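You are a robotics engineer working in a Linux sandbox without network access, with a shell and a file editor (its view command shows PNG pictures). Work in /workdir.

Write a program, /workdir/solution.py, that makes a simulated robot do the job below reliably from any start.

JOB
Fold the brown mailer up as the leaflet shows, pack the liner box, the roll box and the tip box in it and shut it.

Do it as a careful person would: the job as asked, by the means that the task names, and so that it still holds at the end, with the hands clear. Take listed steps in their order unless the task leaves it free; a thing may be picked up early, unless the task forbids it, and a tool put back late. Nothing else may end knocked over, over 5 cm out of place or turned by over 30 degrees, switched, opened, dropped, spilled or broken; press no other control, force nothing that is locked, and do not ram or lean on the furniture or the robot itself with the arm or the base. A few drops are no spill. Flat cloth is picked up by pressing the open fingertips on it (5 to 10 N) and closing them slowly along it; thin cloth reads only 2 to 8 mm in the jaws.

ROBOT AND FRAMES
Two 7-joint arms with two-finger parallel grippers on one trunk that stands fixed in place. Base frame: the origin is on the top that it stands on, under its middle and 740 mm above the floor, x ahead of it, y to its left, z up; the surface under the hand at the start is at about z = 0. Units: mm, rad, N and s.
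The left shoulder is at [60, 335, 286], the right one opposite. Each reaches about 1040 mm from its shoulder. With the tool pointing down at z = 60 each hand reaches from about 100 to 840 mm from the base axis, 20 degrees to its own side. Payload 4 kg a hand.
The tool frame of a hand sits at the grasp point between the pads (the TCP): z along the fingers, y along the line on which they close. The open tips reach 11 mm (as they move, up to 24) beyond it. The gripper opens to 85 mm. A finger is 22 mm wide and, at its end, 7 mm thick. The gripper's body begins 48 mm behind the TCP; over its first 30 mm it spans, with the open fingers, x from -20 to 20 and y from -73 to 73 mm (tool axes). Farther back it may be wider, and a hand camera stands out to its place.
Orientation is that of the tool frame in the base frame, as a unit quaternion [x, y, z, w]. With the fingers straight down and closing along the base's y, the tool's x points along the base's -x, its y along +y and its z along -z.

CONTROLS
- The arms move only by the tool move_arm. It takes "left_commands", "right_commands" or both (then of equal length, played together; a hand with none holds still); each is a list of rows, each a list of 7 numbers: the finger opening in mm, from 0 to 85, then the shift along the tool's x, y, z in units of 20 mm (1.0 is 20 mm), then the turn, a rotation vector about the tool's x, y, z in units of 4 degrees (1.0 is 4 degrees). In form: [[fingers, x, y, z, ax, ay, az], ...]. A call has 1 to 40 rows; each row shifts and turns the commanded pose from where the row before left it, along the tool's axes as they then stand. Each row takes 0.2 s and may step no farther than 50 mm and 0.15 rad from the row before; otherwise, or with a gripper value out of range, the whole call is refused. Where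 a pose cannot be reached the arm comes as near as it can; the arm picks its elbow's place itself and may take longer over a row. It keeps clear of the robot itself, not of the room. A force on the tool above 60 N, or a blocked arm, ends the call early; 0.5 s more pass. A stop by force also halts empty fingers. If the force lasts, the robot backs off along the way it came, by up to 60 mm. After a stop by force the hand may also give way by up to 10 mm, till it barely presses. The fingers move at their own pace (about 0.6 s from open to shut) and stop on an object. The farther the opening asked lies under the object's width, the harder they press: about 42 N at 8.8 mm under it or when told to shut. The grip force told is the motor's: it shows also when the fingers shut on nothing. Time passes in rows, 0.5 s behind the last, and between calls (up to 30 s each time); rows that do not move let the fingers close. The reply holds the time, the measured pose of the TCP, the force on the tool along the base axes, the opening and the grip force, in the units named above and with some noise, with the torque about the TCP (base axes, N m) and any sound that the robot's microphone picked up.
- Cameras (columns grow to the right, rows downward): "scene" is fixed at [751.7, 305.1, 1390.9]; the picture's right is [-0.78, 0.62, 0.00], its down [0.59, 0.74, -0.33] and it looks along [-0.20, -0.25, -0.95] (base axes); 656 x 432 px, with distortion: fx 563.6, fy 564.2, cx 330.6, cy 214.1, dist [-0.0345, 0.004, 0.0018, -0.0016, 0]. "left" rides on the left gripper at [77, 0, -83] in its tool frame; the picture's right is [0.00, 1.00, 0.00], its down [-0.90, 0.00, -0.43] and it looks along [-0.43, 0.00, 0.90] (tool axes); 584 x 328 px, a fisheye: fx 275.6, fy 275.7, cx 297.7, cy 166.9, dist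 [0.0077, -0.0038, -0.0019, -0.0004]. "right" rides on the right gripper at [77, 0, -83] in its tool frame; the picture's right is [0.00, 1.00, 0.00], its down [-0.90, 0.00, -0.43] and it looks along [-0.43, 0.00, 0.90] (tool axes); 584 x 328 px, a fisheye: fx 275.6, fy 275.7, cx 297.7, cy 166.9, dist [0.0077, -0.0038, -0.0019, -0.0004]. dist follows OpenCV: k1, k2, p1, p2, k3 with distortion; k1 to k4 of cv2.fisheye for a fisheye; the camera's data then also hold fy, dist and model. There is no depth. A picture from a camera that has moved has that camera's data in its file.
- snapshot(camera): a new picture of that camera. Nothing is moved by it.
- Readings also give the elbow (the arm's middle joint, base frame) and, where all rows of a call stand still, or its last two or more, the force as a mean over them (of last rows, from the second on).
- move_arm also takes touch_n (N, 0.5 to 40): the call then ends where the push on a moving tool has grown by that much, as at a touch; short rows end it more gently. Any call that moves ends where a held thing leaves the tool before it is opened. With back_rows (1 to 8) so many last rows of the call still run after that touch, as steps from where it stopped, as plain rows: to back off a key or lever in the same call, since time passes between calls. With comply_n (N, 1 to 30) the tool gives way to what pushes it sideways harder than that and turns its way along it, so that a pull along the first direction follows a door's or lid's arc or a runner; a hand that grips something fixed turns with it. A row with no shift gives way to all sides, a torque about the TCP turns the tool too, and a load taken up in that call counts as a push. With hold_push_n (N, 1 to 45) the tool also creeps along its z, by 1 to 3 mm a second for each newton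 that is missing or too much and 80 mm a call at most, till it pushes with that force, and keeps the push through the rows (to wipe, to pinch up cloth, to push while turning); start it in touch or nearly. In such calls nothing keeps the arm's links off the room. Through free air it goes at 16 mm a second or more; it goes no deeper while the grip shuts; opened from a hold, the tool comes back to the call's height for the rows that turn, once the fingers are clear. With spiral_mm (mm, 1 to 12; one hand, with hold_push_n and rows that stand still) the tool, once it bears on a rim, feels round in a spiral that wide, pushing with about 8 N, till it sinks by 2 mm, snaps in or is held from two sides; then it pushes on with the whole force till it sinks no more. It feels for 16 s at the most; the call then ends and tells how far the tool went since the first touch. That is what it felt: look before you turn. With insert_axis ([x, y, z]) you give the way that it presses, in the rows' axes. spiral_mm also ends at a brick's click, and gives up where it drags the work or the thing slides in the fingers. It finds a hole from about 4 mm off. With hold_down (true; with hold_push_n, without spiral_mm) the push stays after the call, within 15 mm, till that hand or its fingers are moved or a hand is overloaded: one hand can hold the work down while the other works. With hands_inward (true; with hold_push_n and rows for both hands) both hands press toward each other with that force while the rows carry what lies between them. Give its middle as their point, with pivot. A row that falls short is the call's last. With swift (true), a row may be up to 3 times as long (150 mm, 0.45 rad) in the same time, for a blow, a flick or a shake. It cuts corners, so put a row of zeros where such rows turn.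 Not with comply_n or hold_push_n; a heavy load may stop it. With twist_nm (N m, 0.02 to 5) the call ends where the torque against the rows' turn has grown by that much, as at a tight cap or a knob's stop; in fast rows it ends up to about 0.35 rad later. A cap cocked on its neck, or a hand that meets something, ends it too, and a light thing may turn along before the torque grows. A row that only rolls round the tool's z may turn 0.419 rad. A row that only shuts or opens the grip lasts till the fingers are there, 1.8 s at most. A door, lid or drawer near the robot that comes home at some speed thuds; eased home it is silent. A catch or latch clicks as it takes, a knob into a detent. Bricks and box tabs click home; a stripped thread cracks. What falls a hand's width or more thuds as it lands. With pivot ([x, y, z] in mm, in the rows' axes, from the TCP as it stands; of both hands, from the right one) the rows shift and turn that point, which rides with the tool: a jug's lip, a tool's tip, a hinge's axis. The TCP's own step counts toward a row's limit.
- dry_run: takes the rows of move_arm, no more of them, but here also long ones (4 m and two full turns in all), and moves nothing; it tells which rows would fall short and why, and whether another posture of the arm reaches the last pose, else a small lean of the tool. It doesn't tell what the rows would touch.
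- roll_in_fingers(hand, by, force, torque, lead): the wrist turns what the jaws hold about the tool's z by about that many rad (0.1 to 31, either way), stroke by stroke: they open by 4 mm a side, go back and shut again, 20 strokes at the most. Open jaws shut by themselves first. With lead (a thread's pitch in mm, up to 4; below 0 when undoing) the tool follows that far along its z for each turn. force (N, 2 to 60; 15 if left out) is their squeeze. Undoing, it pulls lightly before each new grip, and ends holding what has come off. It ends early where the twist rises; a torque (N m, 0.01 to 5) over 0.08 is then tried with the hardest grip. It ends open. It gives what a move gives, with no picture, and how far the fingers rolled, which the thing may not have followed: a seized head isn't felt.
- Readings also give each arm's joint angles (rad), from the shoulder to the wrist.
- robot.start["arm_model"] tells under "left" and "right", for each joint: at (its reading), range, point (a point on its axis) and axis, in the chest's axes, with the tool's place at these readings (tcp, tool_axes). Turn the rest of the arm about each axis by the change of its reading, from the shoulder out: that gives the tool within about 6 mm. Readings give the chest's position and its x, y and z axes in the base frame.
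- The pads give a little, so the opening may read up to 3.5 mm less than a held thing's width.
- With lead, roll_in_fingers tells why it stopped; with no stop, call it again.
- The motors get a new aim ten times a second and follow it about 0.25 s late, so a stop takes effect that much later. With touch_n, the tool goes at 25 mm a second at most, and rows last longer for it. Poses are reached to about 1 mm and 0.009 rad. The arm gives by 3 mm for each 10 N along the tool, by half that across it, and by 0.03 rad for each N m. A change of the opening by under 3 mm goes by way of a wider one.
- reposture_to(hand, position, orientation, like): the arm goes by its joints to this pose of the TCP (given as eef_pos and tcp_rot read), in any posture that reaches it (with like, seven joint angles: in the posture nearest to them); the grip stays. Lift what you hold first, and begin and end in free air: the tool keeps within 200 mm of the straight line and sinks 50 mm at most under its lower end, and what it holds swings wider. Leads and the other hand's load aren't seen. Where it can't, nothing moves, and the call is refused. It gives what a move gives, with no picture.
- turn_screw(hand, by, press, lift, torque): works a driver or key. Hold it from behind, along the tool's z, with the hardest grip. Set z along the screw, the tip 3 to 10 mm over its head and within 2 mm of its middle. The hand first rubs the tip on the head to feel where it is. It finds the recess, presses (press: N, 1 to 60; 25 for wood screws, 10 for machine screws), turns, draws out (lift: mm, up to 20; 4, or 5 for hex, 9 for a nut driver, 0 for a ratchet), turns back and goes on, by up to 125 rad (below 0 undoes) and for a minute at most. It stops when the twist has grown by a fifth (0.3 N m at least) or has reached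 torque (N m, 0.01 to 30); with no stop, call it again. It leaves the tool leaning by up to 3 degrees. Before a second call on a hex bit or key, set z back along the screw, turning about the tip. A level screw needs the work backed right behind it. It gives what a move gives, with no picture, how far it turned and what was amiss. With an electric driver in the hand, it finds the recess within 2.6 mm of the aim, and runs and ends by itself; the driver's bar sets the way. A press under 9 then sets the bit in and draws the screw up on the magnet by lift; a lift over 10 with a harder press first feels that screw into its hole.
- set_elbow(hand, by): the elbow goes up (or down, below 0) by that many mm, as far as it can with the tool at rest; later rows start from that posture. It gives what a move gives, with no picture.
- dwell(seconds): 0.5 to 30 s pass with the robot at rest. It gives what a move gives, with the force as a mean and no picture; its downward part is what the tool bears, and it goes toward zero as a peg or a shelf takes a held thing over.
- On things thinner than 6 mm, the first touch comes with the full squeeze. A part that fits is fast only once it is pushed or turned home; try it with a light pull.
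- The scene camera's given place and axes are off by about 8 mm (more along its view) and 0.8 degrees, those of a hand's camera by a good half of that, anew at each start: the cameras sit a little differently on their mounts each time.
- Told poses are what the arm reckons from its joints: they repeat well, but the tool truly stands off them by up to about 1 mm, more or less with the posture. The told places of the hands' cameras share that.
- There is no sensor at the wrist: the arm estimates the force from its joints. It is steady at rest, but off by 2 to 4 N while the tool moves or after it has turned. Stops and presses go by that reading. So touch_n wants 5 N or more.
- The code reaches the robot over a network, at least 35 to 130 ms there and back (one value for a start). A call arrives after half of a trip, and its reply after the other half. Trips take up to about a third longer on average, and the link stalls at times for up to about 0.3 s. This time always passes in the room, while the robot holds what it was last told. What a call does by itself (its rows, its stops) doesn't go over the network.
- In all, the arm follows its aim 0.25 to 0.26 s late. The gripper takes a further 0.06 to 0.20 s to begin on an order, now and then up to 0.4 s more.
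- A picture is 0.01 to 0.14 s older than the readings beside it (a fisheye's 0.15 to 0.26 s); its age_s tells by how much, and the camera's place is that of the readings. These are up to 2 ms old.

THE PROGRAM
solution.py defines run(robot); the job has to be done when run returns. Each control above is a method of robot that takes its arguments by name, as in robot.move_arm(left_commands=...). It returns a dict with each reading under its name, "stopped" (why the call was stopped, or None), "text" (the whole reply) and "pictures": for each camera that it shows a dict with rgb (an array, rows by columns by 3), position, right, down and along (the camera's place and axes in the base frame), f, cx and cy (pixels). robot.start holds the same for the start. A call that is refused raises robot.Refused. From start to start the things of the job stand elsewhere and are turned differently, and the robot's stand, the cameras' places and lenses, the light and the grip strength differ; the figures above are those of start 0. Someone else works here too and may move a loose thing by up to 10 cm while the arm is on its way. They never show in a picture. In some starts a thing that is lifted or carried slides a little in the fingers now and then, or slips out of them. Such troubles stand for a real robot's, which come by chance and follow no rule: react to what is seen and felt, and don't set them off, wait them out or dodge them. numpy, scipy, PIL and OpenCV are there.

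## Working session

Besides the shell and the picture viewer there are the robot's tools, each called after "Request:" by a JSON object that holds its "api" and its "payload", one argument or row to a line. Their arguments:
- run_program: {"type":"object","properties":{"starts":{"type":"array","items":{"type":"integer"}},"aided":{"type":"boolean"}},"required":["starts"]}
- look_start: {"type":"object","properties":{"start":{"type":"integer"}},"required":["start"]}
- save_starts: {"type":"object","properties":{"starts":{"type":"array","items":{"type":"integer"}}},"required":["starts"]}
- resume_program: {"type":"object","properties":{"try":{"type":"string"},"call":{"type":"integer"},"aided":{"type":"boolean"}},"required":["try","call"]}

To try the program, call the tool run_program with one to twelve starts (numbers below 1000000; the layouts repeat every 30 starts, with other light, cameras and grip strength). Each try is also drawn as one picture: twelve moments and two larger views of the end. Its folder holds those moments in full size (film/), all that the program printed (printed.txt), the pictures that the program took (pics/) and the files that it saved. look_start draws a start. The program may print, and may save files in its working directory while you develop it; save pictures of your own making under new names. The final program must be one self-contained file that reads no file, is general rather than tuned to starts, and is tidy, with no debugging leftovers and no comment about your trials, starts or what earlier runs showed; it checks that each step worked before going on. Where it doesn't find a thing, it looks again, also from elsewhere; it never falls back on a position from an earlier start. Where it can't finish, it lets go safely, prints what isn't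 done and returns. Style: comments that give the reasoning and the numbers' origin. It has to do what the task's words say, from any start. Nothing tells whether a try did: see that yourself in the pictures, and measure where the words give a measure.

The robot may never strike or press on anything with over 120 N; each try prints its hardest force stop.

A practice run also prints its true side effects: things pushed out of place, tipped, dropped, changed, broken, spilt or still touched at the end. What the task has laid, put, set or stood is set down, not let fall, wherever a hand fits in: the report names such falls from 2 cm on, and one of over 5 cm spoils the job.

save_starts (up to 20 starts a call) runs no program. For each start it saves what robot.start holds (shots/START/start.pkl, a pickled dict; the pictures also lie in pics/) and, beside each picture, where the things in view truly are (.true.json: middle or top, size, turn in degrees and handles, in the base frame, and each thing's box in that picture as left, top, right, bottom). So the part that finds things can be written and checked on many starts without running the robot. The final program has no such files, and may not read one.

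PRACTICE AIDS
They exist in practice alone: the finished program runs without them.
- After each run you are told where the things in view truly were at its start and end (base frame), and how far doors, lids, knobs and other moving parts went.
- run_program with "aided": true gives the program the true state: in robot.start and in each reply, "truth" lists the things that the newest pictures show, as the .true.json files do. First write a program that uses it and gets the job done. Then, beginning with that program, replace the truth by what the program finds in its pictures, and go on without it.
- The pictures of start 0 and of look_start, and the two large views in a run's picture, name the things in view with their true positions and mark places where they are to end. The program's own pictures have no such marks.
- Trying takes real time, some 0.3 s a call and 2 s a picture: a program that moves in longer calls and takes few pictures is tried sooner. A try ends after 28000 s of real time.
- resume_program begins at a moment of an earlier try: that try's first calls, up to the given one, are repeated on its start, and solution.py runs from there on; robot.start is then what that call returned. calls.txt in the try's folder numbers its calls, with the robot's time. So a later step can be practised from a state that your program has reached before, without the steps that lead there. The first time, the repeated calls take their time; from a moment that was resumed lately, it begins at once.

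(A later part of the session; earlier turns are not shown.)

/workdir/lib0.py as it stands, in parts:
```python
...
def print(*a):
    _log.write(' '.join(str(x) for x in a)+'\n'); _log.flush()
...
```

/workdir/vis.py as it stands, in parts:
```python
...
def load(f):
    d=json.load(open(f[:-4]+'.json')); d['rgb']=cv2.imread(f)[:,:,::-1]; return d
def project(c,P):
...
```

View /workdir/v/a.png

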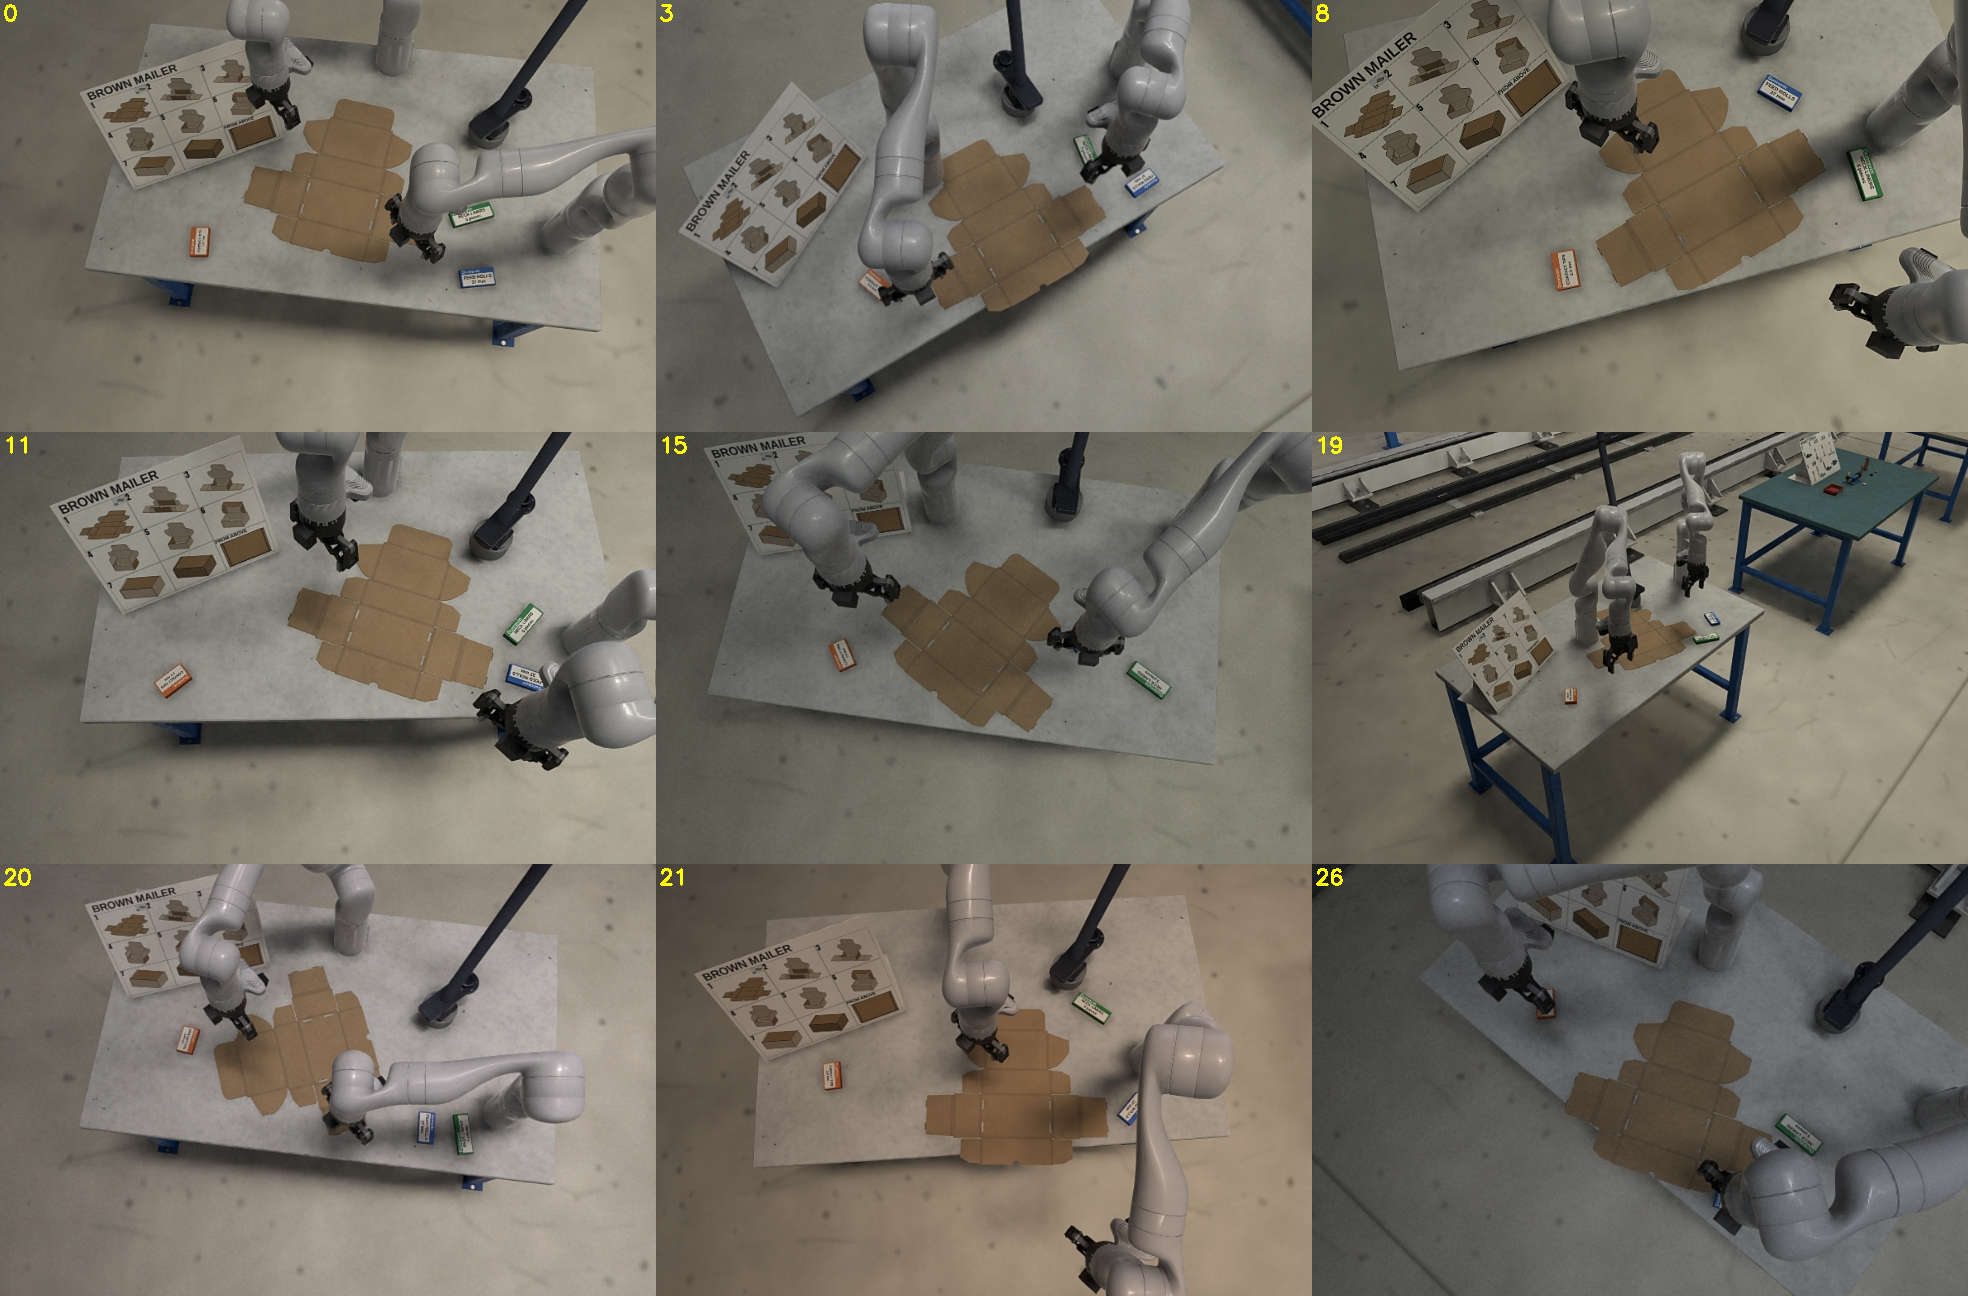

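```bash
cd /workdir
cat > st.py <<'E'
from vis import *
import json,pickle
np.set_printoptions(precision=2,suppress=True,linewidth=200)
print([t['name'] for t in json.load(open('shots/0/pics/000_scene.true.json'))['things']][:30])
def R(y): a=np.radians(y); return np.array([[np.cos(a),-np.sin(a),0],[np.sin(a),np.cos(a),0],[0,0,1]])
crops=[]
for n in range(30):
    T={t['name']:t for t in json.load(open(f'shots/{n}/pics/000_scene.true.json'))['things']}
    m=T['brown mailer']; o=f'{n:2d}'
    for cam in('scene','left','right'):
        c=load(f'shots/{n}/pics/000_{cam}.png'); im=c['rgb'].astype(float)
        def col(P):
            uv=project(c,np.array(m['centre'])+np.array(P,float)@R(m['yaw']).T).round().astype(int); ok=(uv[:,0]>5)&(uv[:,0]<im.shape[1]-5)&(uv[:,1]>5)&(uv[:,1]<im.shape[0]*(1 if cam=='scene' else .6))
            return np.median(im[uv[ok,1],uv[ok,0]],0) if ok.sum()>8 else None
        card=col([(x,y,0) for x in range(-80,81,20) for y in range(-110,290,20)]); tab=col([(s*x,y,0) for s in(1,-1) for x in range(185,240,10) for y in range(90,220,20)])
        if card is None or tab is None: o+=' | -'; continue
        d=np.log(card/tab); o+=f' | {tab.astype(int)} {d[0]-d[1]:.2f} {d[1]-d[2]:.2f} {d[1]:.2f}'
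        if cam!='scene':
            for k in('liner box','roll box','tip box'):
                u=project(c,np.array(T[k]['centre'])).round().astype(int)
                if 45<u[0]<540 and 35<u[1]<190 and np.linalg.norm(np.array(T[k]['centre'])-c['position'])<520: crops.append(cv2.resize(np.ascontiguousarray(c['rgb'][u[1]-35:u[1]+35,u[0]-45:u[0]+45,::-1]),None,fx=2.5,fy=2.5,interpolation=cv2.INTER_CUBIC))
    print(o)
print(len(crops)); crops=(crops+[crops[0]*0]*18)[:18]
cv2.imwrite('v/a.png',np.vstack([np.hstack(crops[i:i+6]) for i in(0,6,12)]))
E
python3 st.py
```

```text
['brown mailer', 'liner box', 'brown mailer inside', 'roll box', 'tip box', 'brown mailer left back ear', 'brown mailer left wall top', 'brown mailer left outer wall', 'brown mailer left inner wall', 'brown mailer right front ear', 'brown mailer left lid wing', 'brown mailer right wall top', 'brown mailer right inner wall', 'brown mailer right outer wall', 'leaflet', 'brown mailer back wall']
 0 | [104 101  95] 0.17 0.26 -0.03 | [104  99  88] 0.17 0.27 -0.11 | [148 139 122] 0.17 0.25 -0.13
 1 | [119 118 110] 0.19 0.26 -0.21 | [132 124 113] 0.18 0.26 -0.26 | [121 119 109] 0.19 0.25 -0.23
 2 | [138 142 138] 0.18 0.25 -0.18 | [154 147 139] 0.16 0.26 -0.10 | [142 139 132] 0.17 0.26 -0.12
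 3 | [127 126 123] 0.18 0.26 -0.33 | [164 170 169] 0.18 0.25 -0.31 | [163 164 162] 0.18 0.24 -0.31
 4 | [133 127 114] 0.18 0.26 -0.39 | [148 144 133] 0.19 0.26 -0.34 | [147 148 139] 0.19 0.25 -0.32
 5 | [123 114 105] 0.18 0.27 0.02 | [161 152 138] 0.16 0.27 -0.12 | [174 165 153] 0.16 0.26 -0.12
 6 | [112 111 104] 0.19 0.27 -0.38 | [147 152 145] 0.18 0.26 -0.28 | [ 96 104 102] 0.18 0.25 -0.31
 7 | [131 132 126] 0.18 0.25 -0.38 | [142 144 137] 0.19 0.26 -0.27 | [142 144 137] 0.18 0.27 -0.21
 8 | [126 123 111] 0.17 0.25 -0.31 | [124 121 111] 0.19 0.27 -0.10 | [130 128 118] 0.19 0.26 -0.16
 9 | [121 112 104] 0.18 0.28 0.04 | [208 200 189] 0.15 0.24 -0.23 | [181 173 164] 0.16 0.26 -0.17
10 | [152 158 151] 0.17 0.22 -0.35 | [156 154 139] 0.16 0.20 -0.25 | [168 164 147] 0.14 0.20 -0.26
11 | [151 149 142] 0.19 0.26 -0.33 | [162 148 145] 0.17 0.27 -0.19 | [200 204 199] 0.17 0.25 -0.19
12 | [115 111  99] 0.19 0.25 -0.39 | [124 122 113] 0.17 0.26 -0.22 | [144 141 127] 0.17 0.26 -0.27
13 | [165 156 138] 0.18 0.29 -0.38 | [172 162 145] 0.16 0.29 -0.30 | [179 170 151] 0.16 0.29 -0.28
14 | [155 158 154] 0.18 0.24 -0.45 | [155 159 157] 0.18 0.25 -0.28 | [165 170 166] 0.18 0.25 -0.34
15 | [101 103  97] 0.19 0.25 -0.32 | [126 126 123] 0.18 0.29 -0.23 | [110 107  98] 0.19 0.26 -0.20
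16 | [167 148 134] 0.19 0.27 -0.39 | [184 188 187] 0.16 0.27 -0.31 | -
17 | [137 144 142] 0.18 0.26 -0.36 | [161 165 162] 0.17 0.26 -0.15 | [170 177 172] 0.16 0.25 -0.15
18 | [106 111 105] 0.19 0.24 -0.27 | [109 113 107] 0.19 0.26 -0.08 | [154 158 154] 0.18 0.24 -0.28
19 | [96 82 67] 0.03 0.14 0.15 | - | -
20 | [135 131 128] 0.19 0.25 -0.23 | [145 138 128] 0.18 0.26 -0.20 | [153 149 140] 0.17 0.26 -0.22
21 | [132 119 107] 0.18 0.26 -0.28 | - | [157 148 137] 0.19 0.24 -0.24
22 | [194 193 183] 0.16 0.25 -0.47 | [193 188 180] 0.18 0.26 -0.50 | -
23 | [128 135 139] 0.19 0.26 -0.25 | [137 139 135] 0.18 0.24 -0.08 | [136 137 138] 0.17 0.25 -0.08
24 | [127 125 117] 0.18 0.26 -0.24 | [142 143 139] 0.18 0.26 -0.22 | [163 161 155] 0.18 0.27 -0.24
25 | [100  98  93] 0.16 0.28 0.25 | [172 170 159] 0.16 0.26 -0.14 | [203 197 182] 0.17 0.25 -0.15
26 | [101 104 106] 0.19 0.26 -0.40 | [114 114 116] 0.18 0.25 -0.34 | [111 118 123] 0.17 0.27 -0.38
27 | [162 156 140] 0.18 0.26 -0.26 | [196 191 176] 0.16 0.27 -0.28 | [158 153 139] 0.15 0.22 -0.23
28 | [138 140 135] 0.19 0.26 -0.41 | [162 159 152] 0.17 0.27 -0.29 | [176 169 158] 0.18 0.25 -0.37
29 | [135 130 121] 0.18 0.25 -0.41 | [154 146 136] 0.19 0.27 -0.37 | [170 157 143] 0.20 0.26 -0.37
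10
```

View /workdir/v/a.png

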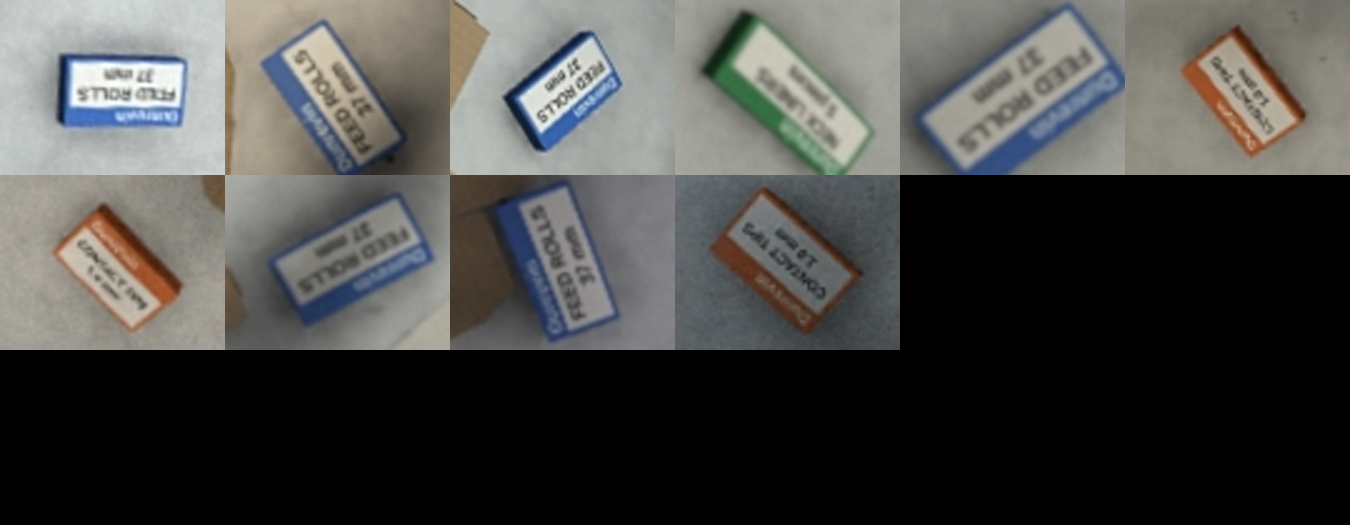

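```bash
cd /workdir; ls; wc lib0.py lib1.py stages.py vis.py geo.py
```

```text
c1.py
chk.py
geo.py
geo0.py
lay.py
lg
lib0.py
lib1.py
mont.py
pics
runs
shots
solution.py
st.py
stages.py
stages_039.py
start0
t1.py
tab.py
v
vis.py
   92   364  4918 lib0.py
   89   415  5182 lib1.py
  445  1208 27872 stages.py
   29    79  1679 vis.py
   66   223  4233 geo.py
  721  2289 43884 total
```

```bash
cd /workdir; cat lib0.py lib1.py
```

```text
import numpy as np, cv2, json, time
from scipy.spatial.transform import Rotation as Rot
np.set_printoptions(precision=1,suppress=True,linewidth=200)
H=('left','right')
def unit(v): v=np.asarray(v,float); return v/np.linalg.norm(v)
def frame(z,x):
    z=unit(z); x=np.asarray(x,float); x=unit(x-z*(x@z)); return np.column_stack([x,np.cross(z,x),z])
def rot(axis,deg): return Rot.from_rotvec(unit(axis)*np.radians(deg)).as_matrix()
def Rx(d): return rot([1,0,0],d)
def Ry(d): return rot([0,1,0],d)
def Rz(d): return rot([0,0,1],d)
def V(*a): return np.array(a,float)
def sind(a): return np.sin(np.radians(a))
def cosd(a): return np.cos(np.radians(a))
def down(xdeg): return frame([0,0,-1],[cosd(xdeg),sind(xdeg),0])
def tipz(g):
    return float(np.interp(g,[0,10,20,30,40,50,60,70,80,85],[24.2,24.1,23.6,22.8,21.7,20.1,18.1,15.6,12.5,10.8]))
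class Rig:
    """poses in work frame (o,W)"""
    def __init__(s,robot):
        s.r=robot; s.last=robot.start; s.o=np.zeros(3); s.W=np.eye(3); s.p={}; s.R={}; s.g={}; s.n=0
        for h in H: s.sync(h); s.g[h]=min(85,max(0,robot.start[h+'_finger_gap']))
    def sync(s,h):
        s.p[h]=np.array(s.last[h+'_eef_pos']); s.R[h]=Rot.from_quat(s.last[h+'_tcp_rot']).as_matrix()
    def setframe(s,o,yaw): s.o=V(o[0],o[1],0); s.W=Rz(yaw)
    def cmd(s,h): return s.W.T@(s.p[h]-s.o), s.W.T@s.R[h], s.g[h]
    def meas(s,h): return s.W.T@(np.array(s.last[h+'_eef_pos'])-s.o), s.W.T@Rot.from_quat(s.last[h+'_tcp_rot']).as_matrix()
    def force(s,h): return s.W.T@np.array(s.last[h+'_contact_force'])
    def play(s,step=40,ang=0.13,quiet=False,**kw):
        paths={h:kw.pop(h) for h in H if h in kw}
        n=max(len(v) for v in paths.values()); rows={h:[] for h in paths}
        for i in range(n):
            seg={};m=1
            for h,v in paths.items():
                p,R,g=v[min(i,len(v)-1)]; p=s.o+s.W@p; R=s.W@R
                rv=Rot.from_matrix(s.R[h].T@R).as_rotvec(); seg[h]=(p,R,g,rv)
                m=max(m,int(np.ceil(max(np.linalg.norm(p-s.p[h])/step,np.linalg.norm(rv)/ang))))
            for h,(p,R,g,rv) in seg.items():
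                Rc=s.R[h]
                for k in range(m):
                    gg=s.g[h]+(g-s.g[h])*(k+1)/m
                    rows[h].append([float(a) for a in [gg,*(Rc.T@(p-s.p[h])/m/20),*(np.degrees(rv/m)/4)]])
                    Rc=Rc@Rot.from_rotvec(rv/m).as_matrix()
                s.p[h],s.R[h],s.g[h]=p,R,g
        N=len(rows[h])
        for i in range(0,N,40):
            s.last=s.r.move_arm(**{h+'_commands':r[i:i+40] for h,r in rows.items()},**kw); s.n+=1
            extra=[l for l in s.last['text'].split('\n') if not l.startswith(('t:','left_','right_','chest','left joints','right joints'))]
            if extra and not quiet: print('   TEXT',extra)
            if s.last['stopped']: break
        for h in paths:
            p,R=s.meas(h); pc,Rc,g=s.cmd(h)
            if not quiet: print(f'#{s.n} {h[0]} cmd',pc,'err',p-pc,'rot',np.degrees(Rot.from_matrix(R@Rc.T).as_rotvec()),'F',s.force(h),'gap',s.last[h+'_finger_gap'],s.last[h+'_grip_force'],s.last['stopped'] or '')
            if s.last['stopped'] or 'hold_push_n' in kw: s.sync(h)
        return s.last
    def snap(s,cam='scene'):
        s.last=s.r.snapshot(camera=cam); s.n+=1; return s.last
    def dwell(s,t=.5):
        s.last=s.r.dwell(seconds=t); s.n+=1; return s.last
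    def truth(s,cam='scene'):
        if cam: s.snap(cam)
        T={t['name'].replace('brown mailer','M').strip():t for t in s.last.get('truth',[])}
        o=''
        if 'M' in T: m=T['M']; o=f"M {s.W.T@(np.array(m['centre'])-s.o)} yaw {m['yaw']} tilt {m['tilt']} "
        print(f'#{s.n} TRUTH',o,', '.join(f"{''.join(w[0] for w in n.split()[1:]).upper() if len(n.split())>2 else n[2:]} {t['now']:.0f}" for n,t in sorted(T.items()) if 'now' in t))
        return T
def at(P,R,g=0,off=(0,0,0)):
    """TCP pose that puts the tip point (+off in tool axes) at P"""
    return (np.asarray(P,float)-R@(V(0,0,tipz(g))+off),R,g)
_log=open('log.txt','w')
def print(*a):
    _log.write(' '.join(str(x) for x in a)+'\n'); _log.flush()
def frame_from_truth(g):
    T={t['name']:t for t in g.last['truth']}; m=T['brown mailer']
    g.setframe(m['centre'][:2],m['yaw']); g.yaw=m['yaw']
import pickle,glob
class Spy:
    def __init__(s,r,g): s.r=r; s.g=g; s.Refused=r.Refused; s.start=r.start
    def __getattr__(s,k): return getattr(s.r,k)
_states={}
def save(g):
    _states[g.n]={k:pickle.loads(pickle.dumps(v)) for k,v in g.__dict__.items() if k not in('r','last')}
    pickle.dump(_states,open('states.pkl','wb'))
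def restore(g,run,call):
    S=pickle.load(open(glob.glob(f'/workdir/runs/{run}*/states.pkl')[0],'rb'))
    _states.update({k:v for k,v in S.items() if k<=call}); g.__dict__.update(S[call])
for _n in('play','snap','dwell'):
    def _w(f):
        def h(s,*a,**k):
            r=f(s,*a,**k); save(s); return r
        return h
    setattr(Rig,_n,_w(getattr(Rig,_n)))
exec(open('/workdir/lib0.py').read())
import re
def play(s,step=40,ang=0.13,quiet=False,**kw):
    paths={h:kw.pop(h) for h in H if h in kw}
    n=max(len(v) for v in paths.values()); rows={h:[] for h in paths}
    for i in range(n):
        seg={};m=1
        for h,v in paths.items():
            p,R,g=v[min(i,len(v)-1)]; p=s.o+s.W@p; R=s.W@R
            rv=Rot.from_matrix(s.R[h].T@R).as_rotvec(); seg[h]=(p,R,g,rv)
            m=max(m,int(np.ceil(max(np.linalg.norm(p-s.p[h])/step,np.linalg.norm(rv)/ang))))
        for h,(p,R,g,rv) in seg.items():
            Rc=s.R[h]
            for k in range(m):
                gg=s.g[h]+(g-s.g[h])*(k+1)/m
                rows[h].append([float(a) for a in [gg,*(Rc.T@(p-s.p[h])/m/20),*(np.degrees(rv/m)/4)]])
                Rc=Rc@Rot.from_rotvec(rv/m).as_matrix()
            s.p[h],s.R[h],s.g[h]=p,R,g
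    N=len(rows[h]); txt=''
    for i in range(0,N,40):
        s.last=s.r.move_arm(**{h+'_commands':r[i:i+40] for h,r in rows.items()},**kw); s.n+=1
        extra=[l for l in s.last['text'].split('\n') if not l.startswith(('t:','left_','right_','chest','left joints','right joints'))]
        extra=[l for l in extra if not l.startswith(('hardest','stops so far')) and 'changed by as much as was asked' not in l]
        if extra: print('   TEXT',' '.join(extra)[:300]); txt+=' '.join(extra)
        if s.last['stopped']: break
    o=f'#{s.n}'
    for h in H:
        p,R=s.meas(h); pc,Rc,g=s.cmd(h); f=s.force(h)
        if h in paths: o+=f' {h[0].upper()} tip {p+R[:,2]*tipz(s.last[h+"_finger_gap"])} err {p-pc} F {np.round(f).astype(int)}'+(f' gap {s.last[h+"_finger_gap"]} {s.last[h+"_grip_force"]}' if 0.5<s.last[h+"_finger_gap"]<84 else '')
        elif np.linalg.norm(f)>4: o+=f' ({h[0]} F {np.round(f).astype(int)})'
        if s.last['stopped'] or 'measured one' in txt or(h in paths and 'hold_push_n' in kw): s.sync(h)
        elif h in paths and np.linalg.norm(p-pc)>3 and np.linalg.norm(f)<4.5 and np.linalg.norm(p-pc)>np.linalg.norm(f): s.sync(h); o+=' RESYNC'
    if not quiet: print(o,s.state())
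    save(s)
    return s.last
Rig.play=play
def state(s):
    T={t['name'].replace('brown mailer','M').strip():t for t in s.last.get('truth',[])}
    o='| '
    if 'M' in T:
        m=T['M']; d=s.W.T@(np.array(m['centre'])-s.o); y=(m['yaw']-np.degrees(np.arctan2(s.W[1,0],s.W[0,0]))+180)%360-180
        if np.abs(d-[0,0,2]).max()>1.2 or abs(y)>.6 or m['tilt']>.6: o+=f"M {np.round(d).astype(int)} y{y:.0f} t{m['tilt']:.0f} "
    S=s.__dict__.setdefault('ang',{})
    for n,t in sorted(T.items()):
        if 'now' in t:
            k=''.join(w[0] for w in n.split()[1:]).upper() if len(n.split())>2 else n[2:]
            if abs(S.get(k,0)-t['now'])>=1.5: o+=f"{k} {t['now']:.0f} "; S[k]=t['now']
    return o
Rig.state=state
def wait(s,t):
    s.dwell(t); print(f'#{s.n} dwell {t}',*[f'{h[0]} F {np.round(s.force(h)).astype(int)}' for h in H],s.state())
Rig.wait=wait
def truthof(g,name): return {t['name']:t for t in g.last['truth']}[name]
def joints(g):
    if 'left_elbow' in g.last: print('   q',*[np.round(np.array(g.last[h+'_joint angles']),2).tolist() for h in H],*[np.array(g.last[h+'_elbow']) for h in H])
def lean(ax,ay,az):
    u=unit([np.tan(np.radians(ax)),np.tan(np.radians(ay)),1]); a=np.cross([0,0,1],u)
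    return (rot(a,np.degrees(np.arccos(u[2]))) if np.linalg.norm(a)>1e-9 else np.eye(3))@down(az)
def split(R,h):
    u=-R[:,2]; a=np.cross([0,0,1],u); n=np.linalg.norm(a); rv=a/n*np.arctan2(n,u[2]) if n>1e-9 else np.zeros(3)
    x=Rot.from_rotvec(-rv).as_matrix()@R[:,0]; az=np.degrees(np.arctan2(x[1],x[0])); lo=-130 if h=='right' else -230
    return rv,(az-lo)%360+lo
def between(g,h,a,b,n=None):
    """poses from a to b, the wrist turning the way round that its last joint allows"""
    r0,a0=split(g.W@a[1],h); r1,a1=split(g.W@b[1],h); n=n or 1+int(abs(a1-a0)//40)
    return [(a[0]+(b[0]-a[0])*u,g.W.T@Rot.from_rotvec(r0+(r1-r0)*u).as_matrix()@down(a0+(a1-a0)*u),a[2]+(b[2]-a[2])*u) for u in np.linspace(0,1,n+1)[1:]]
def up(pose,z): return (V(pose[0][0],pose[0][1],max(z,pose[0][2])),pose[1],pose[2])
def shift(pose,*d): return (pose[0]+V(*d),pose[1],pose[2])
def route(g,h,pose,z=120):
    a=up(g.cmd(h),z); return [a]+between(g,h,a,up(pose,z))+[pose]
def travel(g,z=120,**kw): g.play(**{h:route(g,h,p,z) for h,p in kw.items()},ang=.145,quiet=True)
def low(P,R,gap=0):
    """pose whose lowest finger corner is at height P[2], tip centre over P"""
    c=np.array([(x,y,z) for x in(-11,11) for y,z in((gap/2+7,0),(-gap/2-7,0),(gap/2+12,-5),(-gap/2-12,-5))])
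    return at(V(*P)-V(0,0,(c@R.T)[:,2].min()),R,gap)
def feel(g,h,d,n=6):
    g.play(**{h:[shift(g.cmd(h),*d)]},touch_n=n,step=3); return bool(g.last['stopped'])
def press(g,h,depth=11):
    feel(g,h,(0,0,-14)); g.play(**{h:[shift(g.cmd(h),0,0,-depth)]*3},step=4)
def refit(g):
    for k in range(2):
        T={t['name']:t for t in g.last['truth']}
        if 'brown mailer' in T: break
        g.snap('scene')
    if 'brown mailer' in T: frame_from_truth(g); print('frame',g.o,g.yaw)

def press(g,h,n=25):
    R=g.cmd(h)[1]
    g.play(**{h:[g.cmd(h)]*8},hold_push_n=n,hold_down=True,insert_axis=[float(a) for a in R.T@V(0,0,-1)])
```

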